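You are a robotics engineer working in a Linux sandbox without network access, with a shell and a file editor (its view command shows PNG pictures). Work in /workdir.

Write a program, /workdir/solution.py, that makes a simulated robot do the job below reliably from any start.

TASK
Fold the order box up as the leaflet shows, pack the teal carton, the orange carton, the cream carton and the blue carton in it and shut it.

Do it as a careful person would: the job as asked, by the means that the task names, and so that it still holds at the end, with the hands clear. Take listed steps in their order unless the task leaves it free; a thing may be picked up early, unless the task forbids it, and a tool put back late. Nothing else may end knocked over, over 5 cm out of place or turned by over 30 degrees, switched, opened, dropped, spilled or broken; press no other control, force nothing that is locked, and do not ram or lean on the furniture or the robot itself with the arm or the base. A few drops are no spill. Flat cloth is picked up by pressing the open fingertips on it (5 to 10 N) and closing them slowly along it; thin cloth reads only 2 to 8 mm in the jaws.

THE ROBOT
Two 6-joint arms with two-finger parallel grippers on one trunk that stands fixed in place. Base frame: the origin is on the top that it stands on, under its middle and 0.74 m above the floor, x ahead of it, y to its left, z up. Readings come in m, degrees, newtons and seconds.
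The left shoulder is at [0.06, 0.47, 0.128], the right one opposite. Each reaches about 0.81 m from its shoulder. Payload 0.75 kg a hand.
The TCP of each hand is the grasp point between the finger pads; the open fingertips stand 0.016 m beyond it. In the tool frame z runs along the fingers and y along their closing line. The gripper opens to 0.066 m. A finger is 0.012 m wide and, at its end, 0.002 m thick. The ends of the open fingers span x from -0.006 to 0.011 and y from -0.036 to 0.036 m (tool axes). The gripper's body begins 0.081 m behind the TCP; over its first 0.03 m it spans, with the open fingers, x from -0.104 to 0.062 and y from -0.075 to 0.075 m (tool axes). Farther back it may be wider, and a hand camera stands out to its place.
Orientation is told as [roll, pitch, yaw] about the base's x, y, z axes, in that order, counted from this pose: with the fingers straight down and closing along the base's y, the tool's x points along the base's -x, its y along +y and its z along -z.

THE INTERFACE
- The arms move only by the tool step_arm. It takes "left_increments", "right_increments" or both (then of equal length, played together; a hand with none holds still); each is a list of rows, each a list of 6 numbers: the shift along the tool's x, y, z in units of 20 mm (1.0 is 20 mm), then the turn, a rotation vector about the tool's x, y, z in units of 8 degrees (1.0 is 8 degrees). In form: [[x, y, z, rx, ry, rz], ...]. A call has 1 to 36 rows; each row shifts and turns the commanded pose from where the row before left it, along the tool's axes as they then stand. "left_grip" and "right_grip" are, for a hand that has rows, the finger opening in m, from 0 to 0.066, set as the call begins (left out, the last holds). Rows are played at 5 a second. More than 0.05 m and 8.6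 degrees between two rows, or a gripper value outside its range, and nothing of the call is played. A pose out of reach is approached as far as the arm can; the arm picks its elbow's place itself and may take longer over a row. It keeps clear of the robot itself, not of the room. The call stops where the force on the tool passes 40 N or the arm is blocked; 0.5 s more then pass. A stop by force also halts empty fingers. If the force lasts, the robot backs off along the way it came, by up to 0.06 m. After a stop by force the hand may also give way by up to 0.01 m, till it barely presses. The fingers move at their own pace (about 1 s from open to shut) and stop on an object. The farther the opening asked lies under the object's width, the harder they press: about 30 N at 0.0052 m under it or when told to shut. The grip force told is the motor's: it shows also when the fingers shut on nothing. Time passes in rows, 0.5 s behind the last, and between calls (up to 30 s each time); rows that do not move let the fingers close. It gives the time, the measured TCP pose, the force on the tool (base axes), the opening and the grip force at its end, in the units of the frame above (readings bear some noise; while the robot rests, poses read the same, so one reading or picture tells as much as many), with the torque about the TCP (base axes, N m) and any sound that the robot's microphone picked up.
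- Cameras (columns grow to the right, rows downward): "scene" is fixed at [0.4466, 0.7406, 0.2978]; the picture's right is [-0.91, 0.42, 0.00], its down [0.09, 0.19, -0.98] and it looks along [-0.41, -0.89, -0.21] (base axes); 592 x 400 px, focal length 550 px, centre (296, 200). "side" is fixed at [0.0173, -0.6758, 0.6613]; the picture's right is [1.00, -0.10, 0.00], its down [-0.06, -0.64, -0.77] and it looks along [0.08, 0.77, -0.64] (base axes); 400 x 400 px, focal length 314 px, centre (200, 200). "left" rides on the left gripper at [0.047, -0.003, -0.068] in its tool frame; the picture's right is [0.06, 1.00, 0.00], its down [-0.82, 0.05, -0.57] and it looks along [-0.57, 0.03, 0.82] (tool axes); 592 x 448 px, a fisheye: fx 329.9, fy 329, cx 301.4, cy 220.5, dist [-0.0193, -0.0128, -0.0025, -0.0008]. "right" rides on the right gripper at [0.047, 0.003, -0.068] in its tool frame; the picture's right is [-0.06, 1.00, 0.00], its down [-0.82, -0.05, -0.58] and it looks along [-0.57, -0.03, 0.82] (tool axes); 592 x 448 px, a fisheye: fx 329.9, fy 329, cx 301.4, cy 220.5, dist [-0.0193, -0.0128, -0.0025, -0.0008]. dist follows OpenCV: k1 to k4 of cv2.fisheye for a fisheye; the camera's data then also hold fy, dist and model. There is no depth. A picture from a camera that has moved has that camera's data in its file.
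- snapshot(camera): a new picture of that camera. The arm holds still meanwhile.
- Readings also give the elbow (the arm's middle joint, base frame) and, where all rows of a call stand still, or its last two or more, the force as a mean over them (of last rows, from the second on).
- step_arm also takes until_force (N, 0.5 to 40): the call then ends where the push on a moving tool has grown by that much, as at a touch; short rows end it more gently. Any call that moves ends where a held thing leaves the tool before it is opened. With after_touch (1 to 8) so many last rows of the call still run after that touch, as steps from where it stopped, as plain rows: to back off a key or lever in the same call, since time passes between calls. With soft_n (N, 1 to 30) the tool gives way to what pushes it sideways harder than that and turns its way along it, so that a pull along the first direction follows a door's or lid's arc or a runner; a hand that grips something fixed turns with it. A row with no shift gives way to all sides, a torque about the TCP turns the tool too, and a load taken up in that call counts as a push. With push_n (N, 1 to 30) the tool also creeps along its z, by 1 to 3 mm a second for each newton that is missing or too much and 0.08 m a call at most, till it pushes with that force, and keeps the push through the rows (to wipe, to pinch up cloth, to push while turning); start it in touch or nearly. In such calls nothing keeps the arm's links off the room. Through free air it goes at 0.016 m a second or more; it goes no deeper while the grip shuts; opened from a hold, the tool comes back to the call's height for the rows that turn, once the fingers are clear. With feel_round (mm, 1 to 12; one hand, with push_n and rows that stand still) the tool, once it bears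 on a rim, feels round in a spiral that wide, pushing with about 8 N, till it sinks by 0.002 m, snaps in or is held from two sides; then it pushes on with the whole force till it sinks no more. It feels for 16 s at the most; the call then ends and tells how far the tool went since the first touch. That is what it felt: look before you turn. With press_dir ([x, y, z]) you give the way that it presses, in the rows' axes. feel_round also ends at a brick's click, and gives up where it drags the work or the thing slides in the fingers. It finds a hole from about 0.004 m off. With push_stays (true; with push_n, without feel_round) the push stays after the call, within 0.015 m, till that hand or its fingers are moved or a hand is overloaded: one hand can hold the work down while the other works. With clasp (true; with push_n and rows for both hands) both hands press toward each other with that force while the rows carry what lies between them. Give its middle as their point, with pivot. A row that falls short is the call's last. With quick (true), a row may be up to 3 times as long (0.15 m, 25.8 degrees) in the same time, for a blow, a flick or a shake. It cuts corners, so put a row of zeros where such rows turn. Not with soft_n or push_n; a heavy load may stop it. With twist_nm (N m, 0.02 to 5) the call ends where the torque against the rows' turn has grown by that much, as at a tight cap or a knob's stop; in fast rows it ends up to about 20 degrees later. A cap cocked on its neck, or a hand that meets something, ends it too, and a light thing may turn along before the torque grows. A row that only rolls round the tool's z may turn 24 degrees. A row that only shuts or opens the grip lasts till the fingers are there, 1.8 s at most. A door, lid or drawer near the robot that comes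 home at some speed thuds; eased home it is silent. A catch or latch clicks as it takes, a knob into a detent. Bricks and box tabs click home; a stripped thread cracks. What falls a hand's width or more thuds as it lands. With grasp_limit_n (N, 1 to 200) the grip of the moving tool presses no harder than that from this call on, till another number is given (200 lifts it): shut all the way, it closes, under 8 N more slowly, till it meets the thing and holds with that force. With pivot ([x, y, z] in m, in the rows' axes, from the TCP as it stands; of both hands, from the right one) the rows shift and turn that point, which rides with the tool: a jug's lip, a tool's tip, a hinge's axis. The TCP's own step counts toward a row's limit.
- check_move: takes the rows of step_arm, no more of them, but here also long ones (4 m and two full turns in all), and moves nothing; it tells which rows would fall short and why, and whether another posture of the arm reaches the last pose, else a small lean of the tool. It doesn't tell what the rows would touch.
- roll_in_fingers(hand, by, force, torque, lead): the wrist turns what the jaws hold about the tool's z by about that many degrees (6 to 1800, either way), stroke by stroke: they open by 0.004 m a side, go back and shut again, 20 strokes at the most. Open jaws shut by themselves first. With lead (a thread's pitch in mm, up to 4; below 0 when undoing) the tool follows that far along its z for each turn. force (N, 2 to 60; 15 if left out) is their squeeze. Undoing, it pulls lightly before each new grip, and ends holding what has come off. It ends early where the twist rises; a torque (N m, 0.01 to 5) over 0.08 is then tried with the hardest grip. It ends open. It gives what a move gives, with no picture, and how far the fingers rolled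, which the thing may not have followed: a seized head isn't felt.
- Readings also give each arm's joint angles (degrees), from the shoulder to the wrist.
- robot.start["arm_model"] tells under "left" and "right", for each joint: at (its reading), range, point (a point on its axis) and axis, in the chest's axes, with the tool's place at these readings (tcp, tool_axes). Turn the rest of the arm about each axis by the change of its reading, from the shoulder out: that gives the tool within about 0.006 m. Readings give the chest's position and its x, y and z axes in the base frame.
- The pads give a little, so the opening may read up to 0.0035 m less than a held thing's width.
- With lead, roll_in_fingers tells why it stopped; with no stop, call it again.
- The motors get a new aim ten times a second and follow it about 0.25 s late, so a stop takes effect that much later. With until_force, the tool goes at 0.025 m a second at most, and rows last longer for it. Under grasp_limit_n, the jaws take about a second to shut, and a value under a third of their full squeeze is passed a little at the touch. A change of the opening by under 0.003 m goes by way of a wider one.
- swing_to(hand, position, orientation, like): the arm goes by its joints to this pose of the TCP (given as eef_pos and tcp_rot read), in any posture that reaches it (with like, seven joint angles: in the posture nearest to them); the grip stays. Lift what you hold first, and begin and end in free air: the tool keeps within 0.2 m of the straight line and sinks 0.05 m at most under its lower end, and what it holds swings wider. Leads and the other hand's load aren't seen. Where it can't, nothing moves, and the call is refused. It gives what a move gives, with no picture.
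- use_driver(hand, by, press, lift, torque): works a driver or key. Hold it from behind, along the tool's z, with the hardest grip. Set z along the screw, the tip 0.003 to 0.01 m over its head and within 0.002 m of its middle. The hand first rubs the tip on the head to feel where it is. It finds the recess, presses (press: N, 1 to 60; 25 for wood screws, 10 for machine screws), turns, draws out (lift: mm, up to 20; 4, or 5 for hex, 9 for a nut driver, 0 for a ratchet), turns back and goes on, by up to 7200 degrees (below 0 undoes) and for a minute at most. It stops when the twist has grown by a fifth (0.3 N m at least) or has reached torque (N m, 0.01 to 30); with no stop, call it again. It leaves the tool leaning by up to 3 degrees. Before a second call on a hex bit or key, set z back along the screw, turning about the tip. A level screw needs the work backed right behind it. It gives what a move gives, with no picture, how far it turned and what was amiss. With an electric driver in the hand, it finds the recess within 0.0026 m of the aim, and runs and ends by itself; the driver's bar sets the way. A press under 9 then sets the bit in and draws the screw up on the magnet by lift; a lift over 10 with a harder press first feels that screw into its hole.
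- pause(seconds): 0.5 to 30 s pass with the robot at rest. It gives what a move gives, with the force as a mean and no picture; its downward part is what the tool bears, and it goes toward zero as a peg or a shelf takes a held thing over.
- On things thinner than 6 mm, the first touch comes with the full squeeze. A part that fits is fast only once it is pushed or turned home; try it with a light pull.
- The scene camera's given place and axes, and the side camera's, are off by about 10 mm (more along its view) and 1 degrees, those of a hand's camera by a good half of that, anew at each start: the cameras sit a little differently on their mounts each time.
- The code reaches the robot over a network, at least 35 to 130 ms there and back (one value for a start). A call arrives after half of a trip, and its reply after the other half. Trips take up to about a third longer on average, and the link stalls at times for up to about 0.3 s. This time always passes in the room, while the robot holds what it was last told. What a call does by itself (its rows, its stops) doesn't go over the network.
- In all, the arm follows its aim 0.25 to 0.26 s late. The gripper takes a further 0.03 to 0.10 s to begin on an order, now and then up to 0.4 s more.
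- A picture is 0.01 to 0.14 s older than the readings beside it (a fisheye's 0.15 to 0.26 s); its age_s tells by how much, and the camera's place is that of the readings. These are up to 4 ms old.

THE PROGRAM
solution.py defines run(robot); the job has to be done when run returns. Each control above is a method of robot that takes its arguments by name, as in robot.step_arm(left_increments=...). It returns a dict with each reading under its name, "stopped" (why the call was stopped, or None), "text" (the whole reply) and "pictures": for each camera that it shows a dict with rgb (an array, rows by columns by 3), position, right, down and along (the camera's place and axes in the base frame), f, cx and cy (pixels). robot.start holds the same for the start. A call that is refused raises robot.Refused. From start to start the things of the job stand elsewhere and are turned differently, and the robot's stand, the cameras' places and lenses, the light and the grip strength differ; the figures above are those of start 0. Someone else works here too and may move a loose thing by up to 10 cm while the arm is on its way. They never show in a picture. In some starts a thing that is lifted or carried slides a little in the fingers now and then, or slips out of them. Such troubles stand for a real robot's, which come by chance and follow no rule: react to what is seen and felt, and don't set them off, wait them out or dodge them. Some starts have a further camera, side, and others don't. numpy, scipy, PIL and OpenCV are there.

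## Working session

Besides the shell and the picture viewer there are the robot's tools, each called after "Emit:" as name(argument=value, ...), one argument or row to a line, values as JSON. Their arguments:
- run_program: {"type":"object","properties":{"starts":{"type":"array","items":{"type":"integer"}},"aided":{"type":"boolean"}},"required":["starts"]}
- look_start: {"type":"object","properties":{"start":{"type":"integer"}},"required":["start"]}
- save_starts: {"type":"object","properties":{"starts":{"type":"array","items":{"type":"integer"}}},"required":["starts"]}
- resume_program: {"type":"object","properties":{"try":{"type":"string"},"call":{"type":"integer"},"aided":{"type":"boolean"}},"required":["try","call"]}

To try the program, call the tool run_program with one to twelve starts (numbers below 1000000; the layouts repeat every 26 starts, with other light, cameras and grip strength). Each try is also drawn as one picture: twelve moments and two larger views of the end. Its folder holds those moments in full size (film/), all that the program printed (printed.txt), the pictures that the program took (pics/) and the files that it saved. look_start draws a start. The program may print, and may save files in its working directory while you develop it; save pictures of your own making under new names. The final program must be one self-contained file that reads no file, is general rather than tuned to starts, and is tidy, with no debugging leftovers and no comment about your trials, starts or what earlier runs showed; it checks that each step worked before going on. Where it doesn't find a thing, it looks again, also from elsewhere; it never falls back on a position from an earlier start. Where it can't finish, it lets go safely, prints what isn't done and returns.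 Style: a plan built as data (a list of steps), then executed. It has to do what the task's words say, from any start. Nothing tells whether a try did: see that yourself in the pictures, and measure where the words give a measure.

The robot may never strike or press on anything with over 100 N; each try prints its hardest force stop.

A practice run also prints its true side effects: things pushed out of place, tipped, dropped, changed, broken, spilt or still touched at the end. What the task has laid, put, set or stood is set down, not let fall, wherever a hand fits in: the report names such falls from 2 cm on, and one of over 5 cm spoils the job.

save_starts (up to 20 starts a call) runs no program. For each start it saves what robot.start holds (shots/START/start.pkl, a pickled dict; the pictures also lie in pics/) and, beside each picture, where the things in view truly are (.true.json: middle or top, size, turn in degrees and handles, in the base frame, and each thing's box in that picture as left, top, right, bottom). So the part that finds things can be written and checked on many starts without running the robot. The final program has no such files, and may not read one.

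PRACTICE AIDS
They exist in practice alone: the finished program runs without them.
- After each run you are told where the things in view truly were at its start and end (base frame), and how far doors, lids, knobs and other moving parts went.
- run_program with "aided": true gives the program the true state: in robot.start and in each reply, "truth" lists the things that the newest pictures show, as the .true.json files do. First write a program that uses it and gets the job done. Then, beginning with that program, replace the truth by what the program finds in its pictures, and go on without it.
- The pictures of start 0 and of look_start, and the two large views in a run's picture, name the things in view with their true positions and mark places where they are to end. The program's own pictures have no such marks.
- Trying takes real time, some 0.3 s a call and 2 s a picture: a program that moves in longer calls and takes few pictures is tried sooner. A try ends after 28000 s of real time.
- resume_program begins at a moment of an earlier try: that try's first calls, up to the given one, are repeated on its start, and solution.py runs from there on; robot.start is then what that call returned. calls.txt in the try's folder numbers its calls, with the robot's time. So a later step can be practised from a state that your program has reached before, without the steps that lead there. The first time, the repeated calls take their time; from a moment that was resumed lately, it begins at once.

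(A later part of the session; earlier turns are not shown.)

Emit:
resume_program(
  try="054_start13",
  call=170,
  aided=true,
)

```text
start 13: the program ran to its end; ended at 628 s after 193 calls; force stops 0; side effects: none; picture: runs/055_start13/film.png
truly, at the start (base frame, m): order box middle [0.158, -0.134, 0.002], turned 99.0 degrees; teal carton middle [0.189, 0.144, 0.014], turned 82.0 degrees; order box inside top [0.156, -0.134, 0.003], turned 99.0 degrees; orange carton middle [0.205, 0.222, 0.013], turned 76.0 degrees; cream carton middle [0.098, 0.162, 0.013], turned 76.0 degrees; blue carton middle [0.114, 0.241, 0.014], turned 82.0 degrees; order box right front ear middle [0.234, 0.001, 0.002], turned to -0.0 degrees (shut 90.0, open 0.0); order box inner wall middle [0.306, -0.109, 0.002], turned to -0.0 degrees (shut 90.0, open 0.0); order box wall top middle [0.28, -0.113, 0.002], turned to -0.0 degrees (shut 90.0, open 0.0); order box front wall middle [0.253, -0.118, 0.002], turned to -0.0 degrees (shut 90.0, open 0.0); order box right side middle [0.138, -0.015, 0.002], turned to 0.0 degrees (shut 90.0, open 0.0); order box left front ear middle [0.274, -0.237, 0.002], turned to -0.0 degrees (shut 90.0, open 0.0); picking tray middle [0.15, 0.193, 0.006], turned 79.0 degrees; order box right back ear middle [0.044, -0.03, 0.002], turned to 0.0 degrees (shut 90.0, open 0.0); order box back wall middle [0.064, -0.149, 0.002], turned to -0.0 degrees (shut 90.0, open 0.0); order box left side middle [0.178, -0.253, 0.002], turned to 0.0 degrees (shut 90.0, open 0.0)
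truly, at the end (base frame, m): order box middle [0.045, -0.179, 0.002], turned -70.0 degrees; teal carton middle [0.189, 0.144, 0.014], turned 82.0 degrees; order box inside top [0.047, -0.179, 0.003], turned -70.0 degrees; orange carton middle [0.205, 0.222, 0.013], turned 76.0 degrees; cream carton middle [0.098, 0.162, 0.013], turned 76.0 degrees; blue carton middle [0.114, 0.241, 0.014], turned 82.0 degrees; order box back wall middle [0.135, -0.147, 0.007], turned to 12.0 degrees (shut 90.0, open 0.0); order box wall top middle [-0.019, -0.203, 0.05], turned to 79.2 degrees (shut 90.0, open 0.0); order box left back ear middle [0.089, -0.09, 0.026], turned to 83.8 degrees (shut 90.0, open 0.0); order box right back ear middle [0.135, -0.221, 0.026], turned to 84.9 degrees (shut 90.0, open 0.0); order box inner wall middle [-0.016, -0.201, 0.027], turned to 99.8 degrees (shut 90.0, open 0.0); order box right front ear middle [0.004, -0.266, 0.026], turned to 89.6 degrees (shut 90.0, open 0.0); order box lid middle [0.218, -0.118, 0.025], turned to 0.0 degrees (shut 90.0, open 0.0); order box front wall middle [-0.022, -0.204, 0.026], turned to 89.5 degrees (shut 90.0, open 0.0); order box right side middle [0.078, -0.27, 0.026], turned to 89.7 degrees (shut 90.0, open 0.0); order box left front ear middle [-0.042, -0.139, 0.026], turned to 89.6 degrees (shut 90.0, open 0.0)
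truly, parts that move: order box right front ear turns from 90 (shut) to 0 (open) degrees: -0 at the start, -62.1 to 154.7 on the way, 89.6 at the end; order box inner wall turns from 90 (shut) to 0 (open) degrees: -0 at the start, -0 to 132.2 on the way, 99.8 at the end; order box wall top turns from 90 (shut) to 0 (open) degrees: -0 at the start, -0 to 86.7 on the way, 79.2 at the end; order box front wall turns from 90 (shut) to 0 (open) degrees: -0 at the start, -0.1 to 90.7 on the way, 89.5 at the end; order box right side turns from 90 (shut) to 0 (open) degrees: 0 at the start, 0 to 155.7 on the way, 89.7 at the end; order box left front ear turns from 90 (shut) to 0 (open) degrees: -0 at the start, -60.5 to 159.2 on the way, 89.6 at the end; order box right back ear turns from 90 (shut) to 0 (open) degrees: 0 at the start, -62 to 155.4 on the way, 84.9 at the end; order box back wall turns from 90 (shut) to 0 (open) degrees: -0 at the start, -1.2 to 33.5 on the way, 12 at the end
55] e[-1.3  0.6  2.2] F[-4 -4  8] w0.0 g25.2 | r at[-28 -69  22] e[ 2.1 -0.5  5.8] F[-2 -1  3] w8.3 g14.3 box [0.208, -0.145, 0.002] 79.0 t1 rfe=90 iw=121 wt=59 fw=91 rs=91 lfe=90 rbe=84 ls=91 lbe=84
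312 press l at[ 59 -64  54] e[-1.4  1.7  1.2] F[-2 -1 28] w0.0 g25.6 | r at[-28 -68  21] e[ 2.2 -0.2  7. ] F[-1  1 13] w8.5 g15.1 box [0.208, -0.145, 0.002] 79.0 t0 rfe=90 iw=116 wt=64 fw=90 rs=91 lfe=90 rbe=84 ls=91 lbe=84
  !! 313 ['heard: click, click']
313 limit 10 l at[ 59 -63  52] e[-1.3  2.9 -0.6] F[-4 -3 29] w0.0 g25.8 | r at[-28 -68  19] e[ 2.1 -0.   5.1] F[-3  2  9] w8.8 g10.9 box [0.208, -0.145, 0.002] 79.0 t0 rfe=90 iw=99 wt=81 fw=90 rs=91 lfe=90 rbe=84 ls=91 lbe=84
314 limit 6 l at[ 59 -63  52] e[-1.1  3.2 -1.1] F[-4 -2 29] w0.0 g25.5 | r at[-28 -68  19] e[2.1 0.  4.6] F[ 4 -1  9] w9.0 g6.9 box [0.208, -0.144, 0.002] 79.0 t0 rfe=90 iw=95 wt=85 fw=90 rs=91 lfe=90 rbe=84 ls=91 lbe=84
315 open l at[ 59 -63  52] e[-1.2  3.1 -1. ] F[-3 -2 30] w0.0 g25.6 | r at[-28 -69  21] e[ 2.3 -0.7  5.2] F[-1  0 -7] w54.5 g0.1 box [0.208, -0.144, 0.002] 79.0 t0 rfe=90 iw=94 wt=87 fw=90 rs=91 lfe=90 rbe=84 ls=91 lbe=84
## 319 t=566 cpu=87 roll the inner wall into its slots box [0.207, -0.144, 0.002] 79.0 t0 rfe=90 iw=94 wt=85 fw=89 rs=91 lfe=90 rbe=84 ls=91 lbe=84
STATE 319
   shift [ 201. -142.] 79 -> [  40. -180.] -70 15
   use room 16 r c0 [  0 -68  25] z[ 0.  0. -1.] x[-1.  0. -0.] q5 50
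   shift [  59. -201.] -20 -> [  40. -180.] -70 5
   use room 20 r c2 [-40 -68  25] z[ 0.3  0.  -1. ] x[ 1.  -0.   0.3] q5 60
   use room 20 r c0 [ 40 -68  25] z[ 0.  0. -1.] x[ 1. -0.  0.] q5 50 || l c6 [ 0 88  3] z[ 0.3 -0.6 -0.7] x[-0.9 -0.5 -0. ] q5 50
355 tip l at[ 0 84  4] e[-0.4 -4.5 -0.3] F[ 5 -1 20] w0.0 g25.2 | r at[ 40 -55  69] e[-0.2 -1.6  0.3] F[10 -5 -2] w8.4 g32.6 box [0.049, -0.178, 0.024] -70.0 t18 rfe=90 iw=99 wt=81 fw=90 rs=91 lfe=90 rbe=84 bw=18 ls=91? lbe=84
356 tip l at[-1 84  4] e[-0.7 -4.4 -0.6] F[ 4  0 20] w0.0 g25.9 | r at[ 40 -33  99] e[-0.2 -1.7  0.2] F[ 6 -7 -2] w8.4 g32.8 box [0.057, -0.175, 0.041] -70.0 t33 rfe=90 iw=99 wt=81 fw=90 rs=90 lfe=90 rbe=85 bw=33 ls=91? lbe=85
358 back l at[ 0 84  4] e[-0.5 -4.5 -0.5] F[ 4 -1 21] w0.0 g25.4 | r at[ 40 -62  55] e[-0.  -1.4  0.7] F[-10   2  -1] w8.4 g33.1 box [0.047, -0.179, 0.016] -70.0 t12 rfe=90 iw=100 wt=81 fw=90 rs=90 lfe=90 rbe=85 bw=12 ls=91? lbe=84
## 363 t=627 cpu=89 crease the back wall box [0.045, -0.179, 0.002] -70.0 t0 rfe=90 iw=100 wt=79 fw=90 rs=90 lfe=90 rbe=85 bw=12 ls=91? lbe=84
STATE 363
```

```bash
cd /workdir; cat > dev/pq.sh <<'E'
#!/bin/bash
sed -e 's/ lbe=[0-9?]*//; s/ rbe=[0-9?]*//; s/box \[[^]]*\] [-0-9.]* t0//; s/l at\[[^]]*\] e\[[^]]*\] F\[[^]]*\] w0.0 g[0-9.]* |//; s/| r at\[[^]]*\] e\[[^]]*\] F\[[^]]*\] w0.0 g[0-9.]* //' /workdir/runs/$1/printed.txt | grep -v 'STATE' | cut -c1-200
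E
chmod +x dev/pq.sh; dev/pq.sh 055_start13 | head -64
```

```text
total 107 
   ->(20,-18,40)n6 toll0/0 bfwu:20 
   ->(20,-18,80)n4 toll0/0 riwiis:20 
   ->(4,-18,-70)n15 toll0/0 cbw:20 ffu:20 flwu:20 frwu:20 rl:7 
   ->(16,-10,-160)n9 toll0/0 ptc:19 poc:19 pcc:19 pbc:19 sl:20
   shift [ 201. -149.] 95 -> [ 200. -180.] 40 6
   use room 20 r c0 [104   0  27] z[-0.3  0.  -1. ] x[0. 1. 0.] q5 81
   use room 20 r c5 [   0 -143    4] z[ 0.   0.1 -1. ] x[-1. -0. -0.] q5 49 || l c6 [ 0 35  3] z[-0.  -0.7 -0.7] x[-1.  0. -0.] q5 35
prise z0=1.0 g5.7 N14 at[-5.2  -0.32  0.94] z[ 0.14 -0.   -0.99] -> g6.9 w33 at[-84.49  -0.04  37.96]  rfe=86 iw=20 wt=28 rs=75 lfe=86 ls=89
198 land 0.9 r at[   1 -157   20] e[ 0.5 -1.   2.9] F[-1 -2 12] w55.0 g0.1  rfe=86 iw=5 wt=10 rs=75 lfe=86 ls=89
199 top  r at[  -1 -112   31] e[-0.7 -0.1 -0.1] F[ 1 -4  4] w55.8 g0.4  rfe=86 iw=11 wt=19 fw=9 rs=75 lfe=86 ls=89
200 fork  r at[  -2 -126   16] e[2.3 5.8 0.8] F[-4  8  1] w1.9 g33.1  rfe=86 iw=16 wt=22 fw=10 rs=75 lfe=86 ls=89
201 half  r at[  -3 -126    9] e[ 0.7  0.1 -3.4] F[13 -1  1] w1.9 g32.9  rfe=86 iw=58 wt=28 fw=2 rs=75 lfe=86 ls=89
202 bent  r at[  -3 -126    8] e[ 0.9 -2.9 -4.4] F[ 0 -7  3] w1.9 g33.6  rfe=86 iw=83 wt=28 rs=75 lfe=86 ls=89
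204 lifted  r at[ -3 -90  56] e[ 0.8  3.8 -2.5] F[  1  -3 -13] w1.8 g32.8  rfe=86 iw=32 wt=10 fw=68 rs=75 lfe=88 ls=89
## 210 t=423 cpu=84 bend the front wall up  rfe=86 iw=42 wt=10 fw=32 rs=75 lfe=88 ls=89
   shift [ 198. -180.] 39 -> [ 200. -180.] 80 4
   use room 20 r c0 [104   0  27] z[-0.3  0.  -1. ] x[-0. -1. -0.] q5 80
   use room 16 r c2 [ -30 -109   46] z[ 0.   0.7 -0.7] x[ 1. -0. -0.] q5 51 || l c5 [35 40  3] z[-0.5  0.  -0.9] x[ 0.  1. -0.] q5 40 || l c5 [ 60 -66  54] z[-0.6  0.  -0.8] x[-0. -1. -0.] q5 42
231 under r at[-31 -86  40] e[-0.6 -1.2 -1.4] F[ 7 -9 -3] w65.8 g0.2  rfe=86 iw=42 wt=10 fw=32 rs=75 lfe=88 ls=89
232 up r at[-31 -55  68] e[-1.2 -4.8 -2.7] F[  8 -11  -5] w66.0 g0.8  rfe=87 iw=42 wt=10 fw=82 rs=75 lfe=89 ls=89
233 roll (0.044, 41, 0.058) r at[-31 -58  63] e[-1.2 -4.6  0.1] F[  5 -10  -1] w58.2 g0.9  rfe=87 iw=42 wt=10 fw=80 rs=75 lfe=89 ls=89
234 roll (0.041, 35, 0.051) r at[-31 -63  57] e[-1.3 -8.9  1.8] F[  6 -11   1] w52.7 g11.8  rfe=87 iw=61 wt=8 fw=72 rs=75 lfe=89 ls=89
235 roll (0.035, 24, 0.048) r at[-31 -64  51] e[ -1.2 -11.3   6. ] F[  4 -11   7] w49.9 g12.5  rfe=87 iw=75 wt=11 fw=68 rs=75 lfe=89 ls=89
236 roll (0.029, 13, 0.041) r at[-31 -67  45] e[ -1.1 -12.   11.1] F[-1 -9 15] w48.1 g26.4  rfe=90 iw=90 wt=10 fw=65 rs=75 lfe=89 ls=89
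237 roll (0.025, 6, 0.032) r at[-31 -75  37] e[ -0.8 -15.5  10.4] F[-4 -6 10] w44.5 g32.7  rfe=82 iw=90 wt=14 fw=58 rs=77 lfe=89 ls=89
  !! 238 ['stopped in row 2 (right hand): the held thing left the tool; the commanded pose is now the measured one']
239 roll (0.02, 2, 0.022) r at[-30 -69  27] e[ 0.2 -5.3  6.6] F[ 1 -5  0] w22.3 g0.6  rfe=84 iw=43 wt=11 fw=71 rs=78 lfe=89 ls=89
240 roll (0.016, 0, 0.013) r at[-27 -73  23] e[ 3.3 -4.6  6.7] F[-1 -4  4] w16.6 g1.4  rfe=85 iw=38 wt=10 fw=70 rs=78 lfe=89 ls=89
241 home  r at[-26 -68  23] e[ 3.8 -0.2  6.9] F[ 1 -2 11] w2.8 g32.8  rfe=88 iw=16 wt=3 fw=84 rs=78 lfe=89 ls=89
roll the inner wall into its slots: the inner wall does not come up to the ears
## 249 t=477 cpu=86 roll the inner wall into its slots  rfe=87 iw=40 wt=12 fw=43 rs=78 lfe=89 ls=89
   use room 16 r c2 [ -30 -109   46] z[ 0.   0.7 -0.7] x[ 1. -0. -0.] q5 51 || l c5 [35 40  3] z[-0.5  0.  -0.9] x[ 0.  1. -0.] q5 40 || l c4 [ 78 -66  54] z[-0.5  0.  -0.9] x[-0. -1. -0.] q5 56
258 under r at[-30 -81  48] e[-0.4 -0.3  0.1] F[ 7 -8 -2] w66.0 g0.0  rfe=87 iw=40 wt=12 fw=43 rs=78 lfe=89 ls=89
259 up r at[-31 -54  69] e[-1.4 -4.2 -1.9] F[  6 -11  -4] w66.0 g0.1  rfe=88 iw=40 wt=12 fw=83 rs=78 lfe=89 ls=89
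260 roll (0.044, 41, 0.058) r at[-31 -57  63] e[-1.  -3.8  0.4] F[  6 -10  -1] w58.2 g0.8  rfe=87 iw=40 wt=12 fw=81 rs=78 lfe=89 ls=89
261 roll (0.041, 35, 0.051) r at[-31 -63  58] e[-1.  -8.6  2.8] F[  4 -11   3] w53.0 g12.7  rfe=87 iw=62 wt=8 fw=73 rs=78 lfe=89 ls=89
262 roll (0.035, 24, 0.048) r at[-31 -66  51] e[ -1.  -12.5   6.5] F[  1 -11   8] w50.2 g13.0  rfe=87 iw=79 wt=10 fw=67 rs=78 lfe=89 ls=89
263 roll (0.029, 13, 0.041) r at[-31 -69  45] e[ -1.2 -13.9  11.1] F[-2 -8 18] w48.5 g28.4  rfe=89 iw=93 wt=12 fw=63 rs=78 lfe=89 ls=89
264 roll (0.025, 6, 0.032) r at[-31 -73  37] e[ -1.3 -13.7  10.1] F[-3 -7 12] w47.4 g31.2  rfe=90 iw=104 wt=15 fw=58 rs=89 lfe=89 ls=89
265 roll (0.02, 2, 0.022) r at[-31 -75  35] e[ -1.2 -10.9  14.3] F[-6 -5 27] w47.0 g29.8  rfe=88 iw=106 wt=16 fw=57 rs=90 lfe=88 ls=90
266 roll (0.016, 0, 0.013) r at[-30 -80  26] e[  0.5 -11.4   9.6] F[-4 -7 24] w44.6 g31.9  rfe=88 iw=102 wt=21 fw=51 rs=90 lfe=88 ls=90
267 home  r at[-29 -80  26] e[  0.6 -12.1   9.5] F[-3 -6 23] w44.5 g31.7  rfe=88 iw=102 wt=21 fw=51 rs=90 lfe=88 ls=90
268 wiggle -12  r at[-29 -80  26] e[  0.6 -12.1   9.5] F[-1 -6 21] w44.5 g32.1  rfe=88 iw=101 wt=22 fw=50 rs=90 lfe=88 ls=90
269 wiggle 8  r at[-29 -82  24] e[  0.9 -14.2   8.5] F[-7 -4  7] w44.0 g30.1  rfe=87 iw=101 wt=22 fw=48 rs=90 lfe=87 ls=90
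270 wiggle -16  r at[-29 -83  24] e[  0.7 -14.4   7.8] F[-4 -7 15] w44.0 g30.3  rfe=87 iw=102 wt=22 fw=48 rs=90 lfe=88 ls=90
roll the inner wall into its slots: the inner wall does not come up to the ears
## 278 t=512 cpu=86 roll the inner wall into its slots  rfe=87 iw=58 wt=12 fw=44 rs=90 lfe=88 ls=90
   shift [ 193. -177.] 78 -> [ 200. -140.] 80 2
   use room 20 r c0 [-96   0  28] z[-0.  0. -1.] x[0. 1. 0.] q5 51
   use room 17 r c2 [ -30 -109   46] z[ 0.   0.7 -0.7] x[ 1. -0. -0.] q5 53 || l c3 [35 40  3] z[-0.3  0.  -1. ] x[-1.  -0.   0.3] q5 56 || l c4 [ 60 -66  54] z[-0.5  0.  -0.9] x[ 0.  1. -0.] q5 54
297 under r at[-31 -82  49] e[-0.6 -1.4  0.3] F[ 6 -7 -1] w65.8 g0.1  rfe=87 iw=58 wt=12 fw=44 rs=90 lfe=88 ls=91
298 up r at[-32 -55  68] e[-1.7 -4.7 -2.5] F[  8 -10  -4] w66.0 g1.1  rfe=89 iw=58 wt=12 fw=82 rs=90 lfe=89 ls=91
299 roll (0.044, 41, 0.058) r at[-31 -58  63] e[-1.2 -5.  -0.3] F[  6 -10  -1] w58.1 g0.7  rfe=89 iw=58 wt=12 fw=80 rs=90 lfe=89 ls=91
300 roll (0.041, 35, 0.051) r at[-31 -57  56] e[-0.7 -3.1  0.7] F[ 6 -9 -1] w51.4 g0.7  rfe=89 iw=67 wt=14 fw=82 rs=90 lfe=89 ls=91
301 roll (0.035, 24, 0.048) r at[-31 -56  45] e[-0.8 -2.9  0.6] F[ 7 -7 -1] w48.2 g0.0  rfe=89 iw=84 wt=18 fw=81 rs=90 lfe=89 ls=91
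302 roll (0.029, 13, 0.041) r at[-30 -56  35] e[ 0.4 -0.6  1.7] F[ 7 -5 -1] w41.4 g0.4  rfe=89 iw=99 wt=22 fw=85 rs=90 lfe=89 ls=91
303 roll (0.025, 6, 0.032) r at[-29 -60  31] e[ 0.9 -0.4  3.9] F[ 5 -4  3] w31.0 g2.3  rfe=89 iw=114 wt=23 fw=85 rs=90 lfe=89 ls=91
  !! 304 ['stopped in row 2 (right hand): the held thing left the tool; the commanded pose is now the measured one']
305 roll (0.02, 2, 0.022) r at[-28 -61  25] e[2.1 2.6 4.4] F[ 7 -2 -1] w22.3 g2.7  rfe=90 iw=128 wt=24 fw=89 rs=90 lfe=90 ls=91
306 roll (0.016, 0, 0.013) r at[-27 -64  23] e[2.8 4.2 7.4] F[ 1  1 12] w15.1 g12.1  rfe=90 iw=132 wt=32 fw=91 rs=90 lfe=90 ls=91
307 home  r at[-27 -66  23] e[3.1 1.8 6.7] F[1 0 8] w10.1 g32.9  rfe=90 iw=128 wt=46 fw=91 rs=90 lfe=90 ls=91
311 landed  r at[-28 -69  22] e[ 2.1 -0.5  5.8] F[-2 -1  3] w8.3 g14.3 box [0.208, -0.145, 0.002] 79.0 t1 rfe=90 iw=121 wt=59 fw=91 rs=91 lfe=90 ls=91
312 press  r at[-28 -68  21] e[ 2.2 -0.2  7. ] F[-1  1 13] w8.5 g15.1  rfe=90 iw=116 wt=64 fw=90 rs=91 lfe=90 ls=91
```

```bash
cd /workdir; for n in 13 1 4; do grep -B4 '^## .*turn the left back ear' runs/054_start$n/printed.txt | cut -c1-260; done
```

```text
## 134 t=254 cpu=87 turn the right back ear in box [0.204, -0.139, 0.002] 99.0 t0 rfe=86 rs=88 lfe=-32 rbe=87 ls=92 lbe=-32
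STATE 134
   use room 12 r c4 [-96 104  34] z[ 0.   0.3 -1. ] x[ 0.  -1.  -0.3] q5 34 || l c3 [50  0  3] z[-0.4  0.2 -0.9] x[-0.5 -0.9 -0. ] q5 41
145 ear l at[59 -5  4] e[  9.5  -3.7 -13.9] F[ 3 -1 13] w0.0 g25.4 | r at[-87  41  33] e[-2.   6.  -1.6] F[-13   9   7] w2.9 g33.1 box [0.206, -0.151, 0.002] 96.0 t0 rfe=86 rs=53 lfe=-32 rbe=87 ls=93 lbe=150
## 152 t=287 cpu=87 turn the left back ear in box [0.206, -0.15, 0.002] 96.0 t0 rfe=86 rs=74 lfe=-32? rbe=87 ls=92 lbe=84
## 128 t=247 cpu=90 turn the right back ear in box [0.22, -0.102, 0.002] 111.0 t0 lfe=-19 ls=88 lbe=-19 rfe=87 rs=89 rbe=86
STATE 128
   use room 12 r c4 [-96 104  34] z[ 0.   0.3 -1. ] x[ 0.  -1.  -0.3] q5 36 || l c3 [50  0  3] z[-0.4  0.2 -0.9] x[-0.5 -0.9 -0. ] q5 31
138 ear l at[62 -4  5] e[ 11.5  -4.3 -13. ] F[1 0 4] w0.0 g26.1 | r at[-81  38  35] e[4.7 3.5 0.4] F[-6  7  1] w2.5 g33.1 box [0.224, -0.1, 0.002] 109.0 t0 lfe=-19 ls=87 lbe=151 rfe=86 rs=63 rbe=86
## 145 t=278 cpu=90 turn the left back ear in box [0.224, -0.1, 0.002] 109.0 t0 lfe=-19? ls=87 lbe=84 rfe=86 rs=76 rbe=86
## 135 t=263 cpu=98 turn the right back ear in box [0.219, -0.128, 0.002] 98.0 t0 lfe=-17 ls=88 lbe=-17 rfe=86 rs=89 rbe=87
STATE 135
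   use room 12 r c4 [-96 104  34] z[ 0.   0.3 -1. ] x[ 0.  -1.  -0.3] q5 34 || l c3 [50  0  3] z[-0.4  0.2 -0.9] x[-0.5 -0.9 -0. ] q5 44
148 ear l at[58  1  4] e[  8.    0.5 -13.3] F[-1  0 12] w0.0 g19.7 | r at[-85  40  34] e[ 0.1  5.4 -0.5] F[-10   7   5] w3.4 g25.1 box [0.221, -0.138, 0.002] 98.0 t0 lfe=-17 ls=90 lbe=150 rfe=86 rs=56 rbe=87
## 155 t=300 cpu=98 turn the left back ear in box [0.221, -0.136, 0.002] 98.0 t0 lfe=-17? ls=88 lbe=84 rfe=86 rs=75 rbe=87
```

```bash
cd /workdir; ls; wc -l dev/p*_*.py dev/devlib.py
```

```text
dev
old
pics
runs
shots
solution.py
start0
tmp
   115 dev/p1_base.py
   262 dev/p2_arm.py
    80 dev/p3_box.py
   198 dev/p4_vision.py
   256 dev/p5_room.py
   294 dev/p6_ways.py
   114 dev/p7_hands.py
    78 dev/p8_eyes.py
   428 dev/p9_job.py
    50 dev/p9_plan.py
    17 dev/probe_fit.py
    21 dev/probe_fit2.py
   142 dev/devlib.py
  2055 total
```

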